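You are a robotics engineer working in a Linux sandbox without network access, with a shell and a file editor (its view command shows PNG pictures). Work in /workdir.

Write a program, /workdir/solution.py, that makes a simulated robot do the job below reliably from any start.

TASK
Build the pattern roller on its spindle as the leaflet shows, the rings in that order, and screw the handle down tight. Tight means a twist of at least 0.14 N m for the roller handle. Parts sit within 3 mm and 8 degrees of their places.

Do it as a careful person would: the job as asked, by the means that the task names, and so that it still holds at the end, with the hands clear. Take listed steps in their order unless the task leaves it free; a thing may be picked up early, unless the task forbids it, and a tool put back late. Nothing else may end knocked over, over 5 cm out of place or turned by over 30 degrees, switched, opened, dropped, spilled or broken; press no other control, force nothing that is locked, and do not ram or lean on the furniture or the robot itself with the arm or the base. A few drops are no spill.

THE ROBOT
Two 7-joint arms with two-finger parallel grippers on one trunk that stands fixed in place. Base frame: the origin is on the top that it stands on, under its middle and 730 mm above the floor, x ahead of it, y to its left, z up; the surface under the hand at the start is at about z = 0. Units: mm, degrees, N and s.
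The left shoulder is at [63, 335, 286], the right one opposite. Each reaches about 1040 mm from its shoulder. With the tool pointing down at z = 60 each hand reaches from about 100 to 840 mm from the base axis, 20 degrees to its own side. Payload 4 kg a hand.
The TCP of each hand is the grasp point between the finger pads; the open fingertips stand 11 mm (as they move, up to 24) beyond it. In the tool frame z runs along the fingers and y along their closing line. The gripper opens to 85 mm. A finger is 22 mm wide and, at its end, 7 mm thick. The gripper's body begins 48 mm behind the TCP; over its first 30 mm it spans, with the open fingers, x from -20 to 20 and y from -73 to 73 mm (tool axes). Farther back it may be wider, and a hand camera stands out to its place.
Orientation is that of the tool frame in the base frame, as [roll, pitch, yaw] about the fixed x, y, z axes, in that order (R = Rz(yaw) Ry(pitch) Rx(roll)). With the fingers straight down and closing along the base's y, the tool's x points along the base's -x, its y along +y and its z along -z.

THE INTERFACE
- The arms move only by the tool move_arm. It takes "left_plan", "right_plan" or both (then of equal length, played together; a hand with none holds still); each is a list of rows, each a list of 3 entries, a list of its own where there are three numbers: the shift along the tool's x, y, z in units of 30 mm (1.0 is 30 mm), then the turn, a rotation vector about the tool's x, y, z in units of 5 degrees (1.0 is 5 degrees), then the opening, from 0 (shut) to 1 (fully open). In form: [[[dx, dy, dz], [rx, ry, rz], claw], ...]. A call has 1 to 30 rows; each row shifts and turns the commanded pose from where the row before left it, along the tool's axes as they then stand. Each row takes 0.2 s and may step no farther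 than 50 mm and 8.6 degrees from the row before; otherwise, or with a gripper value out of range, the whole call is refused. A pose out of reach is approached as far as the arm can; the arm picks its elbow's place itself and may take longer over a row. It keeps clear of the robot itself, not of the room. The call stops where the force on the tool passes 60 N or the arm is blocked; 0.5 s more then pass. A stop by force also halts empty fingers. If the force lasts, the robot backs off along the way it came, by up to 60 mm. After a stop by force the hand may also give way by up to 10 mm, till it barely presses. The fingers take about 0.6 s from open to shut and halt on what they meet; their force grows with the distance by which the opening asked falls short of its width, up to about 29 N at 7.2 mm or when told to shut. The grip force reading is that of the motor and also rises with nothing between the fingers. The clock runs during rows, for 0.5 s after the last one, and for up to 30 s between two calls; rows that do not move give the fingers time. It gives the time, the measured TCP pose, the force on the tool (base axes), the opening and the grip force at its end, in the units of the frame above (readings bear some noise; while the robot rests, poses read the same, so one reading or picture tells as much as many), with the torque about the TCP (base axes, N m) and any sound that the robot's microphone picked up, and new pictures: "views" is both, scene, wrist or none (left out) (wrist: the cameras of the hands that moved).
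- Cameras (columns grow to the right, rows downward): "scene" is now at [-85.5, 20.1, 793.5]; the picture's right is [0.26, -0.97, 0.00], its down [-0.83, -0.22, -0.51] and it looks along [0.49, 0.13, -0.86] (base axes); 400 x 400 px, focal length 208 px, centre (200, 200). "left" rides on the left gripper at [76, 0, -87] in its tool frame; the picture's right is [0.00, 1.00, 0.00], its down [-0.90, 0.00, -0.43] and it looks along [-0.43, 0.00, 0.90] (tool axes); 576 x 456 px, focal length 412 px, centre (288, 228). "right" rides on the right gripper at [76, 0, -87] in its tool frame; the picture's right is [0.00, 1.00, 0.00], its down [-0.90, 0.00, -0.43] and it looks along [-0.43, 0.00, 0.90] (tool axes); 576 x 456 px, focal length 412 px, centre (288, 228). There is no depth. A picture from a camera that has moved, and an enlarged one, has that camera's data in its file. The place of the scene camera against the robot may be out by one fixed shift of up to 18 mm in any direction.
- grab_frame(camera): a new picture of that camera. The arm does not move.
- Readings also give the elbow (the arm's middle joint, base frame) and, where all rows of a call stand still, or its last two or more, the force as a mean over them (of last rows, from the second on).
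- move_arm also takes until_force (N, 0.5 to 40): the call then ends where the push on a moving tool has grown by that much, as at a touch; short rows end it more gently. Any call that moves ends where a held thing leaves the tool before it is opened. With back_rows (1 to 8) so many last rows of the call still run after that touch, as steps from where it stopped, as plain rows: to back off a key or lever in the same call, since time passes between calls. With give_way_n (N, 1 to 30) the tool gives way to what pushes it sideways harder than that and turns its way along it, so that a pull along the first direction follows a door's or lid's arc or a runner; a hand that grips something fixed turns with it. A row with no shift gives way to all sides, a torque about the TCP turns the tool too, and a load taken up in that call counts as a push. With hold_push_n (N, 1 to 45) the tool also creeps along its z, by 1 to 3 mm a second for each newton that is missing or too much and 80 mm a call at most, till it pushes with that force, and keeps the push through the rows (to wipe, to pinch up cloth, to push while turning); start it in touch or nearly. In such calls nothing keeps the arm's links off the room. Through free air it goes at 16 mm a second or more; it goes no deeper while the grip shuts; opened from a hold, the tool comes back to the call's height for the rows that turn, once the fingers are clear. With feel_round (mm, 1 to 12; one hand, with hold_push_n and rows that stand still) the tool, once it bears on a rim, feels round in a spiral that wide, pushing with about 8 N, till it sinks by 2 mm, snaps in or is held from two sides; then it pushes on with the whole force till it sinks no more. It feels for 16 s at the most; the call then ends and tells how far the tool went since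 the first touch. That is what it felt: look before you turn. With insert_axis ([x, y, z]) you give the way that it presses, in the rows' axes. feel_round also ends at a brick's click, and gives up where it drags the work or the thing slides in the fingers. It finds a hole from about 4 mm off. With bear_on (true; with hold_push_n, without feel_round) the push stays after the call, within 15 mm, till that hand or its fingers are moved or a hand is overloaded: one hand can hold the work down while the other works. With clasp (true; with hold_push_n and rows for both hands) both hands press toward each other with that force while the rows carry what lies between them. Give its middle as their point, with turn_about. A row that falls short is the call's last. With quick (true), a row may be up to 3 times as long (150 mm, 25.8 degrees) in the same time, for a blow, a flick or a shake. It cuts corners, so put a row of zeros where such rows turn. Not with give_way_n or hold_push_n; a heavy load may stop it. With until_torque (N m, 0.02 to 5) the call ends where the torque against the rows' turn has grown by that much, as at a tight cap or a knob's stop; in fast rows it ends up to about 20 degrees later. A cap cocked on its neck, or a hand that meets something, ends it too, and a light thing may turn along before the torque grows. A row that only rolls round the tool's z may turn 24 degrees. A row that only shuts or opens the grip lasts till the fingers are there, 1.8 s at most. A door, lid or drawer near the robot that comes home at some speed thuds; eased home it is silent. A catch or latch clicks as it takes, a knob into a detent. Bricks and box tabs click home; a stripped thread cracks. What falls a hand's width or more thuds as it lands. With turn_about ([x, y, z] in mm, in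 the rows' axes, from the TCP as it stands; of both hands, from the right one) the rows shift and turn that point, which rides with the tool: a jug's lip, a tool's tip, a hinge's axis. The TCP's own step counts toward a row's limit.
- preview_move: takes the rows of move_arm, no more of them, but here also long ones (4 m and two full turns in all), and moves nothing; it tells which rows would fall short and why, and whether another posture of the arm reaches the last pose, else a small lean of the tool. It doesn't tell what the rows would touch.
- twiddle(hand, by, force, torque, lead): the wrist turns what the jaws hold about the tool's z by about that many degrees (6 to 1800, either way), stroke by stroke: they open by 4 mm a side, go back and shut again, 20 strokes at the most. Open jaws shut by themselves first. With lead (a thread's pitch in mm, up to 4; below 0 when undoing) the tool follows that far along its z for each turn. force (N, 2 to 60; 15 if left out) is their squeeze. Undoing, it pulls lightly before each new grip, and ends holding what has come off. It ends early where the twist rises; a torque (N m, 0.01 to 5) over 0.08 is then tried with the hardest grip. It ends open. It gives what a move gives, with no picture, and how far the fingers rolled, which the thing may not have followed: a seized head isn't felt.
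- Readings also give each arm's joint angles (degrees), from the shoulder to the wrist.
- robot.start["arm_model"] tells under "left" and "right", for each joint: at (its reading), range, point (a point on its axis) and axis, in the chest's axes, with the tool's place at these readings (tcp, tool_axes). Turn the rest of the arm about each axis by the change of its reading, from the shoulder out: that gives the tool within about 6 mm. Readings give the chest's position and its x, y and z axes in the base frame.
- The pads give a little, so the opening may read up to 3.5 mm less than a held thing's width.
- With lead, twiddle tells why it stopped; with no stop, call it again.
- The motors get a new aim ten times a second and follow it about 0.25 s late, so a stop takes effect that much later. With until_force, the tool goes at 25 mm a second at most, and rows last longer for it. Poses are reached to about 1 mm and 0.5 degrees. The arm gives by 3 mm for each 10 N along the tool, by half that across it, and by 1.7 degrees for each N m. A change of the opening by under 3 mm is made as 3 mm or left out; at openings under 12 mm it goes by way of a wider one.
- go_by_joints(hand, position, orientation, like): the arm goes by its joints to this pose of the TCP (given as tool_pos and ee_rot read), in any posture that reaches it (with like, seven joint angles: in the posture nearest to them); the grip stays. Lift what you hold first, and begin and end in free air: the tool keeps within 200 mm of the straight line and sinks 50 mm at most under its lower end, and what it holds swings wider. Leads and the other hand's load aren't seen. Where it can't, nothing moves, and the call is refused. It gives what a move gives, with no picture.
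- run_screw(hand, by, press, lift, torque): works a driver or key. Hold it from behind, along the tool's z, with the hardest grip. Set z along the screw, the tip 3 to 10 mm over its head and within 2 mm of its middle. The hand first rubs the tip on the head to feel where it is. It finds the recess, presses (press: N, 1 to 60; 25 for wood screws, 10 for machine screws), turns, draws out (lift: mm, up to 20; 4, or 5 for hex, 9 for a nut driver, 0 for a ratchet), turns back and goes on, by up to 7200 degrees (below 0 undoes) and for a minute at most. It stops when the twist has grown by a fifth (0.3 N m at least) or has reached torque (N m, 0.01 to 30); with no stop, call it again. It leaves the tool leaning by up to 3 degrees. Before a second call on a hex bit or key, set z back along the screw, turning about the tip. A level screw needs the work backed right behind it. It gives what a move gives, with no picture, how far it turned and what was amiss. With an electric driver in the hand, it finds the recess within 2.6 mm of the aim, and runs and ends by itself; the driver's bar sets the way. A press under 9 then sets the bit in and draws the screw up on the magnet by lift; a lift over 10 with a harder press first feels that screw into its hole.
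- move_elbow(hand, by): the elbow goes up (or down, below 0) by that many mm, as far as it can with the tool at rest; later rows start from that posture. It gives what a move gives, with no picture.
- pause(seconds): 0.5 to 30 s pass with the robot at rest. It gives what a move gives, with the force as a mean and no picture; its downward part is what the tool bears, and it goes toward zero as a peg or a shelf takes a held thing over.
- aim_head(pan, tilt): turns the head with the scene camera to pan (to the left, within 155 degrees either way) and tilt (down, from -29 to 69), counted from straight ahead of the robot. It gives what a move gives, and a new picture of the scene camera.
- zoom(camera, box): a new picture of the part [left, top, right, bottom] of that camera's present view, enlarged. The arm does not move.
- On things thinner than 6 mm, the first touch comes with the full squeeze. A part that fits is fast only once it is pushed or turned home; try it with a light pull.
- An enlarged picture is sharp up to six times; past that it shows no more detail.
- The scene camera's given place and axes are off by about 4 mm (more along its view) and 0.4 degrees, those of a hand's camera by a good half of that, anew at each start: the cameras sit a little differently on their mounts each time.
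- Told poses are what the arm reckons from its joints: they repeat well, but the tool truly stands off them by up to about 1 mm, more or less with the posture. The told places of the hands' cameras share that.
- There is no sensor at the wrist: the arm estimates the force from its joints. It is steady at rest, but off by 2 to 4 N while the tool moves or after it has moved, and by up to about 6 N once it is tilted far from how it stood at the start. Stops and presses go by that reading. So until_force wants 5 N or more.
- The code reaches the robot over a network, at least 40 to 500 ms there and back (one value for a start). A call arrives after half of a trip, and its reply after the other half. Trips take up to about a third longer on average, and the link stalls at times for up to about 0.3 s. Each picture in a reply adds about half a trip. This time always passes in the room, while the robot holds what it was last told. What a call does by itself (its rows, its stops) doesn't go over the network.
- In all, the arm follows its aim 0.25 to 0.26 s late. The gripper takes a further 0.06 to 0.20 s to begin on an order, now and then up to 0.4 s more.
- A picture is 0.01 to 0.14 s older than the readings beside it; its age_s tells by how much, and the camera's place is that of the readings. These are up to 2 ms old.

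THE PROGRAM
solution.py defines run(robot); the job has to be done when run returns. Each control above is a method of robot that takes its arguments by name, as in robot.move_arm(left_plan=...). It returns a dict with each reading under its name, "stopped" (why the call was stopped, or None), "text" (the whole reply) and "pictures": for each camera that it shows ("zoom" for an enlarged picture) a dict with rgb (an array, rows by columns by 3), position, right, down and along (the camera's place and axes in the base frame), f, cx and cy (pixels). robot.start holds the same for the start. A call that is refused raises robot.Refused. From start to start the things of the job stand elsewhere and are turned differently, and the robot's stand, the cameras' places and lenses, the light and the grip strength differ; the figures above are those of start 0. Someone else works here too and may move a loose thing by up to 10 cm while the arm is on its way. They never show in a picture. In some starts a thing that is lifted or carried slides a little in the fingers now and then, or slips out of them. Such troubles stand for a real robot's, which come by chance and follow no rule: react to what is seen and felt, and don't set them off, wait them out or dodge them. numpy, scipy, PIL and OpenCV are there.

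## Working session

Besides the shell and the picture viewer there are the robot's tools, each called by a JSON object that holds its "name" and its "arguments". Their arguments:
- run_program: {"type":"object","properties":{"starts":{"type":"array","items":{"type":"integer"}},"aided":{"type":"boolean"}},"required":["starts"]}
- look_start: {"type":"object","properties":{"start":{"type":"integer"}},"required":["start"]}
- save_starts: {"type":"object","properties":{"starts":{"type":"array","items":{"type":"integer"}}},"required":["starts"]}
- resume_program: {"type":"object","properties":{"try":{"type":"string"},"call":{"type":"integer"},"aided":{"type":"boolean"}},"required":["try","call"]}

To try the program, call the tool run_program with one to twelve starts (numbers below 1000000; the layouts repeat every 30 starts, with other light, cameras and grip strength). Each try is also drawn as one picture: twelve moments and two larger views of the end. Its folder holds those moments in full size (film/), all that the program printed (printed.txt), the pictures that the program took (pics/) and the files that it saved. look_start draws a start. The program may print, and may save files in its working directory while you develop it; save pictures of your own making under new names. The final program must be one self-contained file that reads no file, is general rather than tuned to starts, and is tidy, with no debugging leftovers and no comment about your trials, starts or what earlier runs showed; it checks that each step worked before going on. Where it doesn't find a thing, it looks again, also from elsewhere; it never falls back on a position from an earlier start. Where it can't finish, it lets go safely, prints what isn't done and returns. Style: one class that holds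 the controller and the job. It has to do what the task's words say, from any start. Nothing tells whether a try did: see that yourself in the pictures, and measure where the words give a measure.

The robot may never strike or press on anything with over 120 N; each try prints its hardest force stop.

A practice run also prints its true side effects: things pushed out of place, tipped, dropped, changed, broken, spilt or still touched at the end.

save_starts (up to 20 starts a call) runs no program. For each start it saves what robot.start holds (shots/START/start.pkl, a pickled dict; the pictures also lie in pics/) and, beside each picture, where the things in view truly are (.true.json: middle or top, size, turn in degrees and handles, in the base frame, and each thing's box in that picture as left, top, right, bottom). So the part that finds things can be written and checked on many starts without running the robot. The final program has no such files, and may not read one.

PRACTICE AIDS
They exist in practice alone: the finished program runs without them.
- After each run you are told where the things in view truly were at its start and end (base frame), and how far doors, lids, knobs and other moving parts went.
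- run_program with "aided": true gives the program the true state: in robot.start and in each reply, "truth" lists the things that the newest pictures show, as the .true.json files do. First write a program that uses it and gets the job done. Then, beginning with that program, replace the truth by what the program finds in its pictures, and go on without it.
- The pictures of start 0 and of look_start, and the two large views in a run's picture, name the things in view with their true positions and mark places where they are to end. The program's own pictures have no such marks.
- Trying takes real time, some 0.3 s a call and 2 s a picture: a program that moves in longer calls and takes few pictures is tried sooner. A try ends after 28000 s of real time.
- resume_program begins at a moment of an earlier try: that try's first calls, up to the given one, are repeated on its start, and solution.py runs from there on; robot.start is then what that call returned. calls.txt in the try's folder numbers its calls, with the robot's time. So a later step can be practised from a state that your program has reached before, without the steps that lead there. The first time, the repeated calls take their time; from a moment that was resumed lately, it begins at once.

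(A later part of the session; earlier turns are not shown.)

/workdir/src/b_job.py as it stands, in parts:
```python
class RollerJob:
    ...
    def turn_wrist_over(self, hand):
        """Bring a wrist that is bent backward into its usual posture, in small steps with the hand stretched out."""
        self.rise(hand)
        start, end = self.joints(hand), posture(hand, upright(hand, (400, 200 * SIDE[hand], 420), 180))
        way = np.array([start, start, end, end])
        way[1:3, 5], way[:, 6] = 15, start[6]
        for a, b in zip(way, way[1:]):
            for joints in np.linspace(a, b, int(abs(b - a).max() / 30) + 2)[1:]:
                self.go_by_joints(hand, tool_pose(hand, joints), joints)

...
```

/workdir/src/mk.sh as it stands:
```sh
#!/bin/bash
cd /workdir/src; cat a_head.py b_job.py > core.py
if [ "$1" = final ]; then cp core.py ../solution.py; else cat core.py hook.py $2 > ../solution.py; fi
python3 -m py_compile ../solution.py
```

```bash
cd /workdir && sed -i 's/upright(hand, (400, 200 \* SIDE\[hand\], 420), 180))/upright(hand, (300, 100 * SIDE[hand], 420), 180))/' src/b_job.py && src/mk.sh final && diff dev/final_027.py solution.py; awk 'length>120' solution.py | wc -l; python3 -m pyflakes solution.py 2>&1 | head; cp solution.py dev/final_034.py
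```

```text
44a45,46
> SHOULDER = (60, 330, 285.8)     # the left one
> LINKS = (420.8, 314.4, 309.5)   # from shoulder to elbow, to wrist, to TCP
106,107c108,109
<     side, upper, lower = -SIDE[hand], 420.8, 314.4
<     wrist = carry(T, (0, 0, -309.5)) - (60, -330 * side, 285.8)
---
>     side, (upper, lower, last) = -SIDE[hand], LINKS
>     wrist = carry(T, -last * Z) - np.multiply(SHOULDER, (1, -side, 1))
116a119,128
> def tool_pose(hand, joints):
>     """The tool's pose at these joint angles."""
>     side = -SIDE[hand]
>     angles = joints * (side, 1, -side, 1, -side, 1, -side)
>     T = pose(np.multiply(SHOULDER, (1, -side, 1)))
>     for twist, bend, length in zip(angles[::2], angles[1::2], LINKS):
>         T = T @ pose(R=turn(Z, twist) @ turn(Y, bend)) @ pose(length * Z)
>     return T @ pose(R=turn(Z, angles[6] + 180))
> 
> 
590a603,604
>         for hand in list(self.held):
>             self.succeeds("letting go", partial(self.let_go, hand, 0))
1043,1045c1057
<         self.move(hand, goal, step=5, until_force=7)
<         self.release(hand, held.width + 14)
<         self.rise(hand)
---
>         self.let_go(hand, goal[2, 3])
1047a1060,1065
>     def let_go(self, hand, z):
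>         """Lower the hand till it touches or is at this height, open it and lift it."""
>         self.lower(hand, self.aim[hand][2, 3] - z)
>         self.release(hand, self.held[hand].width + 14)
>         self.rise(hand)
> 
1141a1160,1162
>     def joints(self, hand):
>         return np.array(self.readings[hand + "_joint angles"], float)
> 
1143c1164
<         return self.readings[hand + "_joint angles"][6]
---
>         return self.joints(hand)[6]
1206a1228,1229
>         if self.joints(hand)[5] < 0:
>             self.turn_wrist_over(hand)
1212a1236,1249
>         self.go_by_joints(hand, goal, joints)
> 
>     def turn_wrist_over(self, hand):
>         """Bring a wrist that is bent backward into its usual posture, in small steps with the hand stretched out."""
>         self.rise(hand)
>         start, end = self.joints(hand), posture(hand, upright(hand, (300, 100 * SIDE[hand], 420), 180))
>         way = np.array([start, start, end, end])
>         way[1:3, 5], way[:, 6] = 15, start[6]
>         for a, b in zip(way, way[1:]):
>             for joints in np.linspace(a, b, int(abs(b - a).max() / 30) + 2)[1:]:
>                 self.go_by_joints(hand, tool_pose(hand, joints), joints)
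> 
>     def go_by_joints(self, hand, goal, joints):
>         """Go to a pose, in the posture nearest to these joint angles."""
0
python3.13: No module named pyflakes
```

{"name": "run_program", "arguments": {"starts": [1047,1077,1107,1056,1057,1058,1059,1060,1061,1062,1063,1064]}}

```text
start 1047: the program ran to its end; ended at 824 s after 474 calls; force stops 0; side effects: none; picture: runs/034_start1047/film.png
truly, at the start (base frame, mm): blue guide ring middle [211.0, -71.0, 17.0], turned -49.0 degrees; leaf pattern ring middle [157.0, 276.0, 20.0], turned 11.0 degrees; daisy pattern ring middle [209.0, 36.0, 20.0], turned 71.0 degrees; wave pattern ring middle [379.0, 59.0, 20.0], turned -81.0 degrees; leaf pattern ring middle [224.0, 160.0, 20.0], turned -166.0 degrees; daisy pattern ring middle [317.0, 183.0, 20.0], turned -89.0 degrees; wave pattern ring middle [310.0, -154.0, 16.0], turned -157.0 degrees; blue guide ring middle [361.0, 334.0, 5.0], turned -165.0 degrees; brass collar middle [320.0, -25.0, 17.0], turned 130.0 degrees; roller handle middle [398.0, 169.0, 24.0], turned 130.0 degrees; roller spindle middle [293.0, 75.0, 121.0], turned -90.0 degrees; pattern roller leaflet middle [577.0, 263.0, 133.0], turned -89.0 degrees; green guide ring middle [383.0, 255.0, 17.0], turned -90.0 degrees; green guide ring middle [383.0, -105.0, 17.0], turned -90.0 degrees; pattern roller ware board middle [293.0, 75.0, 34.0], turned -90.0 degrees
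truly, at the end (base frame, mm): blue guide ring middle [294.0, 75.0, 96.0], turned 92.0 degrees; leaf pattern ring middle [294.0, 75.0, 153.0], turned 2.0 degrees; daisy pattern ring middle [294.0, 75.0, 123.0], turned -88.0 degrees; wave pattern ring middle [294.0, 75.0, 138.0], turned 2.0 degrees; leaf pattern ring middle [294.0, 75.0, 108.0], turned 91.0 degrees; daisy pattern ring middle [294.0, 75.0, 168.0], turned -88.0 degrees; wave pattern ring middle [294.0, 75.0, 183.0], turned 2.0 degrees; blue guide ring middle [294.0, 75.0, 196.0], turned 2.0 degrees; brass collar middle [294.0, 74.0, 206.0], turned 145.0 degrees; roller handle middle [294.0, 75.0, 245.0], turned -43.0 degrees; black tray middle [188.0, -675.0, 15.0], turned -90.0 degrees; blue peg stamp middle [338.0, -715.0, 31.0], turned -90.0 degrees; stout former middle [378.0, -603.0, 21.0], turned -90.0 degrees; slim former middle [378.0, -646.0, 15.0], turned -90.0 degrees; green peg stamp middle [393.0, -715.0, 31.0], turned -90.0 degrees
blue guide ring: it is not in the fingers
The roller is built and its handle is tight.

start 1077: the program ran to its end; ended at 738 s after 478 calls; force stops 0; side effects: none; picture: runs/034_start1077/film.png
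truly, at the start (base frame, mm): blue guide ring middle [211.0, -71.0, 17.0], turned -49.0 degrees; leaf pattern ring middle [157.0, 276.0, 20.0], turned 11.0 degrees; daisy pattern ring middle [209.0, 36.0, 20.0], turned 71.0 degrees; wave pattern ring middle [379.0, 59.0, 20.0], turned -81.0 degrees; leaf pattern ring middle [224.0, 160.0, 20.0], turned -166.0 degrees; daisy pattern ring middle [317.0, 183.0, 20.0], turned -89.0 degrees; wave pattern ring middle [310.0, -154.0, 16.0], turned -157.0 degrees; blue guide ring middle [361.0, 334.0, 5.0], turned -165.0 degrees; brass collar middle [320.0, -25.0, 17.0], turned 130.0 degrees; roller handle middle [398.0, 169.0, 24.0], turned 130.0 degrees; roller spindle middle [293.0, 75.0, 121.0], turned -90.0 degrees; pattern roller leaflet middle [577.0, 263.0, 133.0], turned -89.0 degrees; green guide ring middle [383.0, 255.0, 17.0], turned -90.0 degrees; pattern roller ware board middle [293.0, 75.0, 34.0], turned -90.0 degrees; green guide ring middle [383.0, -105.0, 17.0], turned -90.0 degrees
truly, at the end (base frame, mm): blue guide ring middle [293.0, 75.0, 96.0], turned 93.0 degrees; leaf pattern ring middle [293.0, 75.0, 153.0], turned 91.0 degrees; daisy pattern ring middle [293.0, 75.0, 123.0], turned -88.0 degrees; wave pattern ring middle [293.0, 75.0, 138.0], turned -88.0 degrees; leaf pattern ring middle [293.0, 75.0, 108.0], turned 91.0 degrees; daisy pattern ring middle [293.0, 75.0, 168.0], turned -89.0 degrees; wave pattern ring middle [293.0, 75.0, 183.0], turned 1.0 degrees; blue guide ring middle [293.0, 75.0, 196.0], turned 89.0 degrees; brass collar middle [293.0, 75.0, 206.0], turned 140.0 degrees; roller handle middle [293.0, 75.0, 245.0], turned -37.0 degrees; black tray middle [188.0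, -675.0, 15.0], turned -90.0 degrees; blue peg stamp middle [338.0, -715.0, 31.0], turned -90.0 degrees; stout former middle [378.0, -603.0, 21.0], turned -90.0 degrees; red peg stamp middle [338.0, -770.0, 31.0], turned -90.0 degrees; slim former middle [378.0, -646.0, 15.0], turned -90.0 degrees; green peg stamp middle [393.0, -715.0, 31.0], turned -90.0 degrees
setting the handle on: it is not in the fingers
The roller is built and its handle is tight.

start 1107: the program ran to its end; ended at 726 s after 439 calls; force stops 0; side effects: none; picture: runs/034_start1107/film.png
truly, at the start (base frame, mm): blue guide ring middle [211.0, -71.0, 17.0], turned -49.0 degrees; leaf pattern ring middle [157.0, 276.0, 20.0], turned 11.0 degrees; daisy pattern ring middle [209.0, 36.0, 20.0], turned 71.0 degrees; wave pattern ring middle [379.0, 59.0, 20.0], turned -81.0 degrees; leaf pattern ring middle [224.0, 160.0, 20.0], turned -166.0 degrees; daisy pattern ring middle [317.0, 183.0, 20.0], turned -89.0 degrees; wave pattern ring middle [310.0, -154.0, 16.0], turned -157.0 degrees; blue guide ring middle [361.0, 334.0, 5.0], turned -165.0 degrees; brass collar middle [320.0, -25.0, 17.0], turned 130.0 degrees; roller handle middle [398.0, 169.0, 24.0], turned 130.0 degrees; roller spindle middle [293.0, 75.0, 121.0], turned -90.0 degrees; pattern roller leaflet middle [577.0, 263.0, 133.0], turned -89.0 degrees; green guide ring middle [383.0, 255.0, 17.0], turned -90.0 degrees; green guide ring middle [383.0, -105.0, 17.0], turned -90.0 degrees; pattern roller ware board middle [293.0, 75.0, 34.0], turned -90.0 degrees
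truly, at the end (base frame, mm): blue guide ring middle [293.0, 75.0, 96.0], turned 2.0 degrees; leaf pattern ring middle [293.0, 75.0, 153.0], turned 0.0 degrees; daisy pattern ring middle [293.0, 75.0, 123.0], turned -89.0 degrees; wave pattern ring middle [293.0, 75.0, 138.0], turned -90.0 degrees; leaf pattern ring middle [293.0, 75.0, 108.0], turned 91.0 degrees; daisy pattern ring middle [293.0, 75.0, 168.0], turned -90.0 degrees; wave pattern ring middle [293.0, 75.0, 183.0], turned -180.0 degrees; blue guide ring middle [293.0, 75.0, 196.0], turned 89.0 degrees; brass collar middle [292.0, 75.0, 206.0], turned 139.0 degrees; roller handle middle [293.0, 75.0, 245.0], turned -39.0 degrees; black tray middle [188.0, -675.0, 15.0], turned -90.0 degrees; blue peg stamp middle [338.0, -715.0, 31.0], turned -90.0 degrees; stout former middle [378.0, -603.0, 21.0], turned -90.0 degrees; red peg stamp middle [338.0, -770.0, 31.0], turned -90.0 degrees; slim former middle [378.0, -646.0, 15.0], turned -90.0 degrees; green peg stamp middle [393.0, -715.0, 31.0], turned -90.0 degrees
The roller is built and its handle is tight.

start 1056: the program ran to its end; ended at 824 s after 502 calls; force stops 0; side effects: none; picture: runs/034_start1056/film.png
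truly, at the start (base frame, mm): blue guide ring middle [468.0, -10.0, 17.0], turned 106.0 degrees; leaf pattern ring middle [235.0, 254.0, 16.0], turned 103.0 degrees; daisy pattern ring middle [235.0, -181.0, 20.0], turned -1.0 degrees; wave pattern ring middle [227.0, 0.0, 20.0], turned 80.0 degrees; leaf pattern ring middle [197.0, -98.0, 17.0], turned 167.0 degrees; daisy pattern ring middle [474.0, 65.0, 20.0], turned 102.0 degrees; wave pattern ring middle [272.0, -92.0, 20.0], turned 135.0 degrees; blue guide ring middle [343.0, 205.0, 17.0], turned -90.0 degrees; brass collar middle [233.0, 60.0, 17.0], turned -103.0 degrees; roller handle middle [340.0, 121.0, 24.0], turned -151.0 degrees; roller spindle middle [343.0, 25.0, 121.0], turned -90.0 degrees; pattern roller ware board middle [343.0, 25.0, 34.0], turned -90.0 degrees; green guide ring middle [433.0, -155.0, 17.0], turned -90.0 degrees; green guide ring middle [433.0, 205.0, 17.0], turned -90.0 degrees
truly, at the end (base frame, mm): blue guide ring middle [343.0, 25.0, 96.0], turned -179.0 degrees; leaf pattern ring middle [343.0, 25.0, 153.0], turned 88.0 degrees; daisy pattern ring middle [343.0, 25.0, 168.0], turned -2.0 degrees; wave pattern ring middle [343.0, 25.0, 138.0], turned -91.0 degrees; leaf pattern ring middle [344.0, 25.0, 108.0], turned 90.0 degrees; daisy pattern ring middle [343.0, 25.0, 123.0], turned 89.0 degrees; wave pattern ring middle [343.0, 26.0, 183.0], turned -93.0 degrees; blue guide ring middle [343.0, 26.0, 196.0], turned 177.0 degrees; brass collar middle [344.0, 26.0, 206.0], turned -88.0 degrees; roller handle middle [343.0, 26.0, 245.0], turned -75.0 degrees; black tray middle [238.0, -725.0, 15.0], turned -90.0 degrees
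blue guide ring: it is not in the fingers
The roller is built and its handle is tight.

start 1057: the program ran to its end; ended at 812 s after 497 calls; force stops 0; side effects: none; picture: runs/034_start1057/film.png
truly, at the start (base frame, mm): blue guide ring middle [200.0, -145.0, 16.0], turned -128.0 degrees; leaf pattern ring middle [270.0, 109.0, 20.0], turned -94.0 degrees; daisy pattern ring middle [453.0, -68.0, 20.0], turned 152.0 degrees; wave pattern ring middle [215.0, 43.0, 20.0], turned -167.0 degrees; leaf pattern ring middle [325.0, -54.0, 20.0], turned -124.0 degrees; daisy pattern ring middle [454.0, 17.0, 20.0], turned 138.0 degrees; wave pattern ring middle [332.0, -174.0, 20.0], turned 176.0 degrees; blue guide ring middle [413.0, 279.0, 5.0], turned 6.0 degrees; brass collar middle [373.0, 129.0, 17.0], turned 61.0 degrees; roller handle middle [272.0, 23.0, 24.0], turned -51.0 degrees; roller spindle middle [343.0, 25.0, 121.0], turned -90.0 degrees; pattern roller leaflet middle [614.0, 238.0, 133.0], turned -90.0 degrees; green guide ring middle [433.0, 205.0, 17.0], turned -90.0 degrees; green guide ring middle [433.0, -155.0, 17.0], turned -90.0 degrees; pattern roller ware board middle [343.0, 25.0, 34.0], turned -90.0 degrees
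truly, at the end (base frame, mm): blue guide ring middle [342.0, 24.0, 96.0], turned -180.0 degrees; leaf pattern ring middle [342.0, 24.0, 153.0], turned 179.0 degrees; daisy pattern ring middle [343.0, 25.0, 168.0], turned 178.0 degrees; wave pattern ring middle [343.0, 25.0, 138.0], turned -1.0 degrees; leaf pattern ring middle [342.0, 25.0, 108.0], turned -90.0 degrees; daisy pattern ring middle [342.0, 25.0, 123.0], turned -1.0 degrees; wave pattern ring middle [342.0, 24.0, 183.0], turned 178.0 degrees; blue guide ring middle [342.0, 24.0, 196.0], turned -93.0 degrees; brass collar middle [343.0, 24.0, 206.0], turned -83.0 degrees; roller handle middle [343.0, 25.0, 245.0], turned -174.0 degrees; black tray middle [238.0, -725.0, 15.0], turned -90.0 degrees
daisy pattern ring: it is not in the fingers
The roller is built and its handle is tight.

start 1058: the program ran to its end; ended at 1006 s after 551 calls; force stops 0; side effects: none; picture: runs/034_start1058/film.png
truly, at the start (base frame, mm): blue guide ring middle [204.0, -239.0, 16.0], turned -112.0 degrees; leaf pattern ring middle [222.0, 194.0, 20.0], turned 163.0 degrees; daisy pattern ring middle [215.0, -87.0, 20.0], turned -178.0 degrees; wave pattern ring middle [231.0, 14.0, 20.0], turned 88.0 degrees; leaf pattern ring middle [492.0, -107.0, 16.0], turned 117.0 degrees; daisy pattern ring middle [326.0, 43.0, 20.0], turned -176.0 degrees; wave pattern ring middle [321.0, -175.0, 20.0], turned 113.0 degrees; blue guide ring middle [332.0, 109.0, 17.0], turned 92.0 degrees; brass collar middle [225.0, 108.0, 17.0], turned 167.0 degrees; roller handle middle [468.0, -21.0, 24.0], turned 108.0 degrees; pattern roller leaflet middle [625.0, 237.0, 133.0], turned -89.0 degrees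; roller spindle middle [343.0, -25.0, 121.0], turned -90.0 degrees; green guide ring middle [433.0, 155.0, 17.0], turned -90.0 degrees; pattern roller ware board middle [343.0, -25.0, 34.0], turned -90.0 degrees; green guide ring middle [433.0, -205.0, 17.0], turned -90.0 degrees
truly, at the end (base frame, mm): blue guide ring middle [344.0, -24.0, 196.0], turned 178.0 degrees; leaf pattern ring middle [344.0, -25.0, 153.0], turned 89.0 degrees; daisy pattern ring middle [343.0, -24.0, 168.0], turned 89.0 degrees; wave pattern ring middle [344.0, -25.0, 138.0], turned -2.0 degrees; leaf pattern ring middle [343.0, -25.0, 108.0], turned 180.0 degrees; daisy pattern ring middle [343.0, -25.0, 123.0], turned 180.0 degrees; wave pattern ring middle [344.0, -24.0, 183.0], turned -92.0 degrees; blue guide ring middle [343.0, -25.0, 96.0], turned 88.0 degrees; brass collar middle [344.0, -24.0, 206.0], turned -176.0 degrees; roller handle middle [343.0, -25.0, 245.0], turned -77.0 degrees; black tray middle [238.0, -775.0, 15.0], turned -90.0 degrees
The roller is built and its handle is tight.

start 1059: the program ran to its end; ended at 833 s after 517 calls; force stops 0; side effects: none; picture: runs/034_start1059/film.png
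truly, at the start (base frame, mm): blue guide ring middle [145.0, -191.0, 14.0], turned 116.0 degrees; leaf pattern ring middle [174.0, 252.0, 17.0], turned 85.0 degrees; daisy pattern ring middle [430.0, 25.0, 20.0], turned -85.0 degrees; wave pattern ring middle [364.0, 50.0, 20.0], turned 10.0 degrees; leaf pattern ring middle [234.0, -81.0, 20.0], turned -76.0 degrees; daisy pattern ring middle [219.0, 4.0, 20.0], turned 47.0 degrees; wave pattern ring middle [313.0, -177.0, 20.0], turned 96.0 degrees; blue guide ring middle [305.0, 160.0, 17.0], turned 81.0 degrees; brass collar middle [420.0, 117.0, 17.0], turned 171.0 degrees; roller handle middle [157.0, -11.0, 24.0], turned 171.0 degrees; roller spindle middle [293.0, 25.0, 121.0], turned -90.0 degrees; green guide ring middle [383.0, -155.0, 17.0], turned -90.0 degrees; green guide ring middle [383.0, 205.0, 17.0], turned -90.0 degrees; pattern roller ware board middle [293.0, 25.0, 34.0], turned -90.0 degrees; pattern roller leaflet middle [568.0, 316.0, 133.0], turned -91.0 degrees
truly, at the end (base frame, mm): blue guide ring middle [293.0, 25.0, 196.0], turned 87.0 degrees; leaf pattern ring middle [293.0, 25.0, 153.0], turned 88.0 degrees; daisy pattern ring middle [293.0, 26.0, 168.0], turned -2.0 degrees; wave pattern ring middle [293.0, 25.0, 138.0], turned -1.0 degrees; leaf pattern ring middle [293.0, 26.0, 108.0], turned 0.0 degrees; daisy pattern ring middle [293.0, 26.0, 123.0], turned -90.0 degrees; wave pattern ring middle [293.0, 25.0, 183.0], turned 177.0 degrees; blue guide ring middle [293.0, 25.0, 96.0], turned 91.0 degrees; brass collar middle [294.0, 26.0, 206.0], turned -57.0 degrees; roller handle middle [293.0, 25.0, 245.0], turned -81.0 degrees; black tray middle [188.0, -725.0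, 15.0], turned -90.0 degrees; blue peg stamp middle [338.0, -765.0, 31.0], turned -90.0 degrees; stout former middle [378.0, -653.0, 21.0], turned -90.0 degrees; slim former middle [378.0, -696.0, 15.0], turned -90.0 degrees
brass collar: the left arm stopped: stopped (left hand): the held thing left the tool; the commanded pose is now the measured one
The roller is built and its handle is tight.

start 1060: the program ran to its end; ended at 570 s after 287 calls; force stops 0; side effects: none; picture: runs/034_start1060/film.png
truly, at the start (base frame, mm): blue guide ring middle [273.0, -250.0, 15.0], turned 158.0 degrees; leaf pattern ring middle [238.0, 204.0, 16.0], turned 169.0 degrees; daisy pattern ring middle [489.0, -132.0, 17.0], turned -156.0 degrees; wave pattern ring middle [219.0, 83.0, 20.0], turned -7.0 degrees; leaf pattern ring middle [476.0, -21.0, 20.0], turned -32.0 degrees; daisy pattern ring middle [329.0, 60.0, 20.0], turned -166.0 degrees; wave pattern ring middle [274.0, -122.0, 20.0], turned 170.0 degrees; blue guide ring middle [434.0, 242.0, 5.0], turned 26.0 degrees; brass collar middle [339.0, -147.0, 17.0], turned 172.0 degrees; roller handle middle [269.0, -40.0, 24.0], turned 60.0 degrees; roller spindle middle [343.0, -25.0, 121.0], turned -90.0 degrees; pattern roller leaflet middle [614.0, 259.0, 133.0], turned -89.0 degrees; green guide ring middle [433.0, 155.0, 17.0], turned -90.0 degrees; pattern roller ware board middle [343.0, -25.0, 34.0], turned -90.0 degrees; green guide ring middle [433.0, -205.0, 17.0], turned -90.0 degrees
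truly, at the end (base frame, mm): blue guide ring middle [343.0, -26.0, 198.0], turned -91.0 degrees; leaf pattern ring middle [238.0, 204.0, 16.0], turned 169.0 degrees; daisy pattern ring middle [489.0, -132.0, 17.0], turned -156.0 degrees; wave pattern ring middle [219.0, 83.0, 20.0], turned -7.0 degrees; leaf pattern ring middle [476.0, -21.0, 20.0], turned -32.0 degrees; daisy pattern ring middle [329.0, 60.0, 20.0], turned -166.0 degrees; wave pattern ring middle [274.0, -122.0, 20.0], turned 170.0 degrees; blue guide ring middle [322.0, 156.0, 17.0], turned 38.0 degrees; brass collar middle [339.0, -147.0, 17.0], turned 172.0 degrees; roller handle middle [269.0, -40.0, 24.0], turned 60.0 degrees; black tray middle [238.0, -775.0, 15.0], turned -90.0 degrees
blue guide ring: the right arm stopped: stopped in row 2 (right hand): the held thing left the tool; the commanded pose is now the measured one
blue guide ring: the spindle is not where it was
blue guide ring: the spindle is not where it was
blue guide ring: the spindle is not where it was
blue guide ring: the spindle is not where it was
blue guide ring: the spindle is not where it was
blue guide ring: the spindle is not where it was
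Not done: blue guide ring, leaf pattern ring, daisy pattern ring, wave pattern ring, leaf pattern ring, daisy pattern ring, wave pattern ring, blue guide ring, brass collar, setting the handle on, tightening the handle, seeing the handle seated

start 1061: the program ran to its end; ended at 814 s after 476 calls; force stops 0; side effects: none; picture: runs/034_start1061/film.png
truly, at the start (base frame, mm): blue guide ring middle [222.0, -99.0, 17.0], turned 159.0 degrees; leaf pattern ring middle [267.0, 219.0, 20.0], turned 73.0 degrees; daisy pattern ring middle [257.0, 19.0, 20.0], turned -109.0 degrees; wave pattern ring middle [228.0, 135.0, 20.0], turned -18.0 degrees; leaf pattern ring middle [491.0, 131.0, 16.0], turned -81.0 degrees; daisy pattern ring middle [390.0, 111.0, 20.0], turned 134.0 degrees; wave pattern ring middle [332.0, -47.0, 20.0], turned 128.0 degrees; blue guide ring middle [356.0, 207.0, 17.0], turned -18.0 degrees; brass collar middle [431.0, 30.0, 17.0], turned 122.0 degrees; roller handle middle [424.0, -34.0, 24.0], turned 15.0 degrees; roller spindle middle [343.0, 25.0, 121.0], turned -90.0 degrees; green guide ring middle [433.0, 205.0, 17.0], turned -90.0 degrees; pattern roller leaflet middle [628.0, 295.0, 133.0], turned -90.0 degrees; green guide ring middle [433.0, -155.0, 17.0], turned -90.0 degrees; pattern roller ware board middle [343.0, 25.0, 34.0], turned -90.0 degrees
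truly, at the end (base frame, mm): blue guide ring middle [340.0, 23.0, 96.0], turned -1.0 degrees; leaf pattern ring middle [340.0, 23.0, 153.0], turned 87.0 degrees; daisy pattern ring middle [340.0, 23.0, 123.0], turned 0.0 degrees; wave pattern ring middle [340.0, 22.0, 183.0], turned 87.0 degrees; leaf pattern ring middle [340.0, 22.0, 108.0], turned -1.0 degrees; daisy pattern ring middle [340.0, 22.0, 168.0], turned 88.0 degrees; wave pattern ring middle [340.0, 22.0, 138.0], turned 179.0 degrees; blue guide ring middle [340.0, 22.0, 196.0], turned 177.0 degrees; brass collar middle [339.0, 22.0, 206.0], turned 68.0 degrees; roller handle middle [340.0, 23.0, 245.0], turned -65.0 degrees; black tray middle [238.0, -725.0, 15.0], turned -90.0 degrees
seeing the handle seated: it does not sit on the collar
The roller is built and its handle is tight.

start 1062: the program ran to its end; ended at 845 s after 491 calls; force stops 0; side effects: none; picture: runs/034_start1062/film.png
truly, at the start (base frame, mm): blue guide ring middle [198.0, -232.0, 15.0], turned -5.0 degrees; leaf pattern ring middle [241.0, 184.0, 20.0], turned -1.0 degrees; daisy pattern ring middle [321.0, -252.0, 17.0], turned -45.0 degrees; wave pattern ring middle [424.0, 78.0, 20.0], turned -138.0 degrees; leaf pattern ring middle [424.0, -43.0, 20.0], turned 107.0 degrees; daisy pattern ring middle [250.0, 68.0, 20.0], turned 7.0 degrees; wave pattern ring middle [326.0, -147.0, 20.0], turned 38.0 degrees; blue guide ring middle [347.0, 274.0, 5.0], turned 71.0 degrees; brass collar middle [268.0, -11.0, 17.0], turned 163.0 degrees; roller handle middle [425.0, 18.0, 24.0], turned 113.0 degrees; roller spindle middle [343.0, -25.0, 121.0], turned -90.0 degrees; green guide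 ring middle [433.0, 155.0, 17.0], turned -90.0 degrees; pattern roller leaflet middle [604.0, 242.0, 133.0], turned -91.0 degrees; pattern roller ware board middle [343.0, -25.0, 34.0], turned -90.0 degrees; green guide ring middle [433.0, -205.0, 17.0], turned -90.0 degrees
truly, at the end (base frame, mm): blue guide ring middle [343.0, -25.0, 96.0], turned 1.0 degrees; leaf pattern ring middle [343.0, -25.0, 153.0], turned 1.0 degrees; daisy pattern ring middle [343.0, -25.0, 168.0], turned 90.0 degrees; wave pattern ring middle [343.0, -25.0, 183.0], turned 91.0 degrees; leaf pattern ring middle [343.0, -25.0, 108.0], turned 91.0 degrees; daisy pattern ring middle [343.0, -25.0, 123.0], turned 91.0 degrees; wave pattern ring middle [343.0, -25.0, 138.0], turned 91.0 degrees; blue guide ring middle [343.0, -25.0, 196.0], turned -90.0 degrees; brass collar middle [343.0, -26.0, 206.0], turned 174.0 degrees; roller handle middle [343.0, -25.0, 245.0], turned -61.0 degrees; black tray middle [238.0, -775.0, 15.0], turned -90.0 degrees
The roller is built and its handle is tight.

start 1063: the program ran to its end; ended at 818 s after 487 calls; force stops 0; side effects: none; picture: runs/034_start1063/film.png
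truly, at the start (base frame, mm): blue guide ring middle [340.0, -153.0, 17.0], turned -166.0 degrees; leaf pattern ring middle [257.0, 179.0, 20.0], turned 150.0 degrees; daisy pattern ring middle [210.0, -78.0, 20.0], turned 122.0 degrees; wave pattern ring middle [227.0, 84.0, 20.0], turned -136.0 degrees; leaf pattern ring middle [403.0, -35.0, 20.0], turned -93.0 degrees; daisy pattern ring middle [314.0, 93.0, 20.0], turned -109.0 degrees; wave pattern ring middle [446.0, 124.0, 20.0], turned 158.0 degrees; blue guide ring middle [333.0, 312.0, 5.0], turned 52.0 degrees; brass collar middle [275.0, 7.0, 17.0], turned 163.0 degrees; roller handle middle [470.0, -31.0, 24.0], turned 134.0 degrees; roller spindle middle [343.0, 25.0, 121.0], turned -90.0 degrees; pattern roller ware board middle [343.0, 25.0, 34.0], turned -90.0 degrees; green guide ring middle [433.0, -155.0, 17.0], turned -90.0 degrees; green guide ring middle [433.0, 205.0, 17.0], turned -90.0 degrees
truly, at the end (base frame, mm): blue guide ring middle [343.0, 25.0, 96.0], turned 1.0 degrees; leaf pattern ring middle [343.0, 25.0, 153.0], turned 88.0 degrees; daisy pattern ring middle [343.0, 25.0, 168.0], turned -1.0 degrees; wave pattern ring middle [343.0, 25.0, 138.0], turned 89.0 degrees; leaf pattern ring middle [343.0, 25.0, 108.0], turned 2.0 degrees; daisy pattern ring middle [343.0, 25.0, 123.0], turned 179.0 degrees; wave pattern ring middle [343.0, 25.0, 183.0], turned 87.0 degrees; blue guide ring middle [343.0, 25.0, 196.0], turned -94.0 degrees; brass collar middle [344.0, 24.0, 206.0], turned 167.0 degrees; roller handle middle [343.0, 25.0, 245.0], turned -76.0 degrees; black tray middle [238.0, -725.0, 15.0], turned -90.0 degrees
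The roller is built and its handle is tight.

start 1064: the program ran to its end; ended at 854 s after 461 calls; force stops 0; side effects: none; picture: runs/034_start1064/film.png
truly, at the start (base frame, mm): blue guide ring middle [458.0, 42.0, 17.0], turned 163.0 degrees; leaf pattern ring middle [240.0, 203.0, 20.0], turned -76.0 degrees; daisy pattern ring middle [215.0, -194.0, 20.0], turned -76.0 degrees; wave pattern ring middle [264.0, 58.0, 20.0], turned 147.0 degrees; leaf pattern ring middle [320.0, -147.0, 20.0], turned 81.0 degrees; daisy pattern ring middle [343.0, 122.0, 20.0], turned -90.0 degrees; wave pattern ring middle [449.0, -87.0, 20.0], turned 11.0 degrees; blue guide ring middle [371.0, 317.0, 5.0], turned 166.0 degrees; brass collar middle [492.0, 124.0, 13.0], turned 154.0 degrees; roller handle middle [260.0, -125.0, 24.0], turned -173.0 degrees; roller spindle middle [343.0, 25.0, 121.0], turned -90.0 degrees; green guide ring middle [433.0, 205.0, 17.0], turned -90.0 degrees; pattern roller ware board middle [343.0, 25.0, 34.0], turned -90.0 degrees; pattern roller leaflet middle [628.0, 295.0, 133.0], turned -90.0 degrees; green guide ring middle [433.0, -155.0, 17.0], turned -90.0 degrees
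truly, at the end (base frame, mm): blue guide ring middle [345.0, 21.0, 96.0], turned -180.0 degrees; leaf pattern ring middle [345.0, 22.0, 153.0], turned 179.0 degrees; daisy pattern ring middle [345.0, 21.0, 168.0], turned -90.0 degrees; wave pattern ring middle [345.0, 21.0, 138.0], turned 89.0 degrees; leaf pattern ring middle [345.0, 21.0, 108.0], turned -180.0 degrees; daisy pattern ring middle [345.0, 22.0, 123.0], turned -90.0 degrees; wave pattern ring middle [345.0, 22.0, 183.0], turned 87.0 degrees; blue guide ring middle [345.0, 22.0, 196.0], turned -1.0 degrees; brass collar middle [346.0, 22.0, 206.0], turned 146.0 degrees; roller handle middle [345.0, 21.0, 245.0], turned -74.0 degrees; black tray middle [238.0, -725.0, 15.0], turned -90.0 degrees
The roller is built and its handle is tight.
```

```bash
cd /workdir; sed -n '28,100p' runs/034_start1060/calls.txt | awk '{printf "%s:%s:%s ", $1,$2,substr($4,1,2)}'; echo; python3 - <<'EOF'
import cv2,glob,numpy as np,json
fs=sorted(glob.glob('runs/034_start1060/pics/*.png'))
print([f.split('/')[-1][:-4] for f in fs][12:44])
fs=[f for f in fs if int(f.split('/')[-1][:3])>44][:16]
ims=[]
for f in fs:
    im=cv2.resize(cv2.imread(f),(320,254)); cv2.putText(im,f.split('/')[-1][:-4],(4,18),0,.6,(0,255,255),2); ims.append(im)
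cv2.imwrite('pics/tmp.png',np.vstack([np.hstack(ims[i:i+4]) for i in (0,4,8,12)]))
EOF
```

```text
28:71.4:zo 29:73.5:mo 30:77.4:go 31:77.6:zo 32:80.4:mo 33:82.8:mo 34:87.1:go 35:87.3:gr 36:87.8:zo 37:89.9:mo 38:90.1:zo 39:94.0:mo 40:96.4:go 41:98.5:mo 42:98.7:zo 43:99.7:mo 44:101.8:mo 45:103.3:mo 46:104.2:mo 47:105.5:mo 48:107.4:mo 49:111.0:go 50:111.2:zo 51:112.0:zo 52:113.2:mo 53:114.6:go 54:115.9:mo 55:117.2:mo 56:118.8:mo 57:119.9:mo 58:120.1:gr 59:122.0:go 60:122.2:zo 61:125.4:mo 62:129.7:go 63:129.9:gr 64:130.3:zo 65:132.5:mo 66:132.7:zo 67:139.4:go 68:143.2:go 69:143.4:gr 70:143.9:zo 71:146.1:mo 72:146.3:zo 73:149.4:mo 74:152.7:go 75:154.8:mo 76:155.0:zo 77:156.0:mo 78:158.1:mo 79:159.6:mo 80:160.5:mo 81:161.8:mo 82:163.7:mo 83:166.7:go 84:166.8:zo 85:167.6:zo 86:169.9:mo 87:170.8:mo 88:175.2:mo 89:180.1:go 90:182.2:mo 91:184.3:mo 92:185.6:mo 93:187.7:mo 94:187.9:gr 95:189.5:mo 96:192.6:go 97:194.0:mo 98:198.9:go 99:199.1:gr 100:199.4:gr 
['042_zoom', '047_right', '048_zoom', '051_zoom', '056_zoom', '066_zoom', '067_zoom', '076_right', '078_zoom', '082_right', '083_zoom', '085_zoom', '089_left', '090_zoom', '092_zoom', '097_zoom', '107_zoom', '108_zoom', '118_left', '124_left', '125_right', '129_zoom', '133_left', '134_zoom', '136_zoom', '140_zoom', '150_zoom', '151_zoom', '162_left', '167_left', '168_right', '171_zoom']
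```

View /workdir/pics/tmp.png

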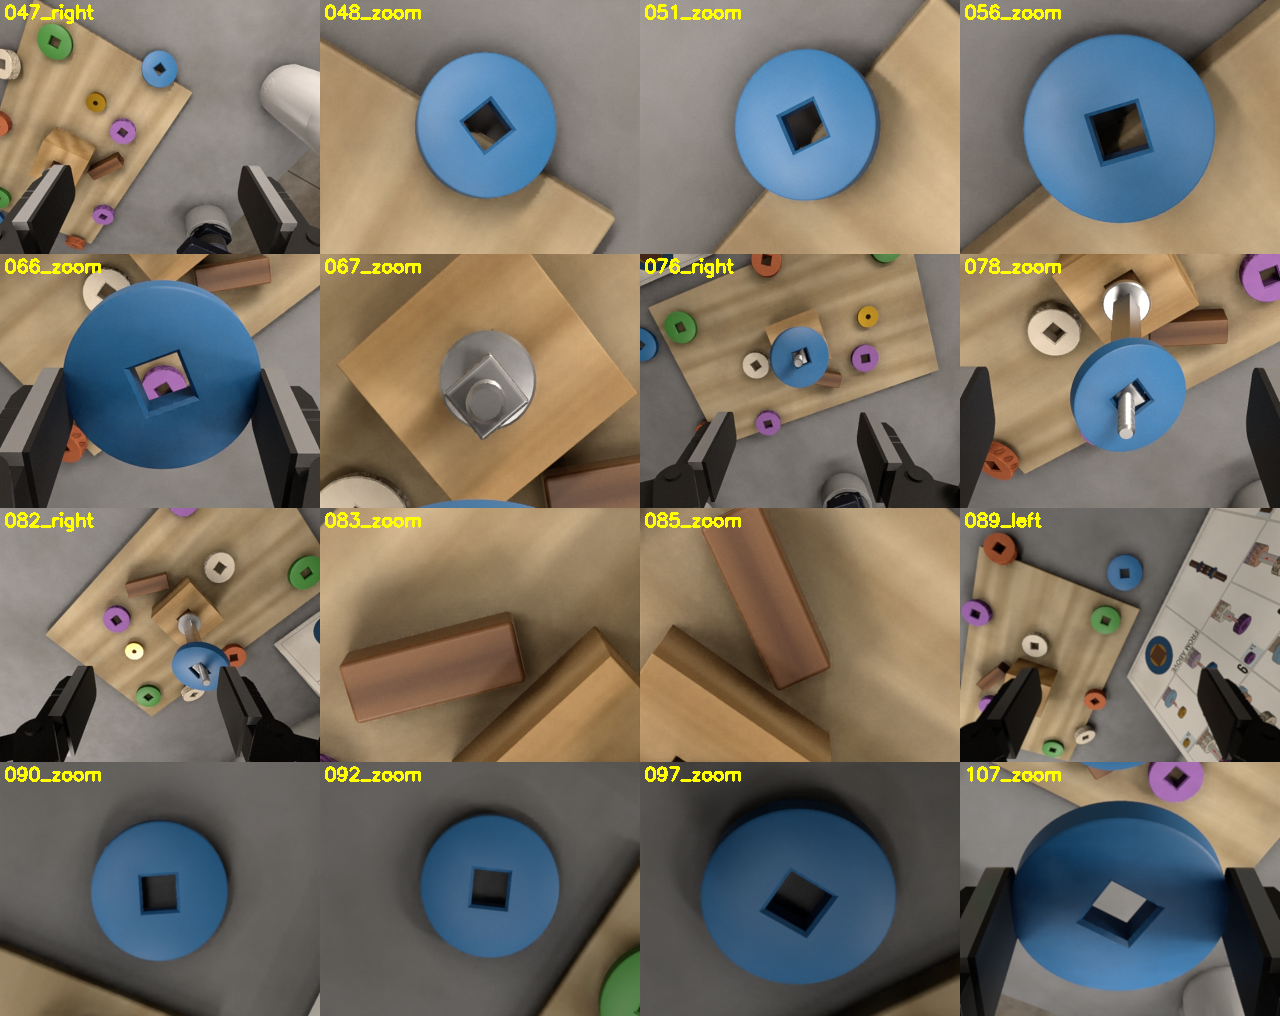

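```bash
cd /workdir && wc -l solution.py src/*.py && cmp solution.py dev/final_034.py && echo same && cat src/mk.sh
```

```text
  1268 solution.py
   567 src/a_head.py
   701 src/b_job.py
  1268 src/core.py
    93 src/hook.py
    33 src/x1.py
     7 src/x2.py
    32 src/x3.py
    17 src/x4.py
    23 src/x5.py
    14 src/x6.py
    17 src/x7.py
  4040 total
same
#!/bin/bash
cd /workdir/src; cat a_head.py b_job.py > core.py
if [ "$1" = final ]; then cp core.py ../solution.py; else cat core.py hook.py $2 > ../solution.py; fi
python3 -m py_compile ../solution.py
```

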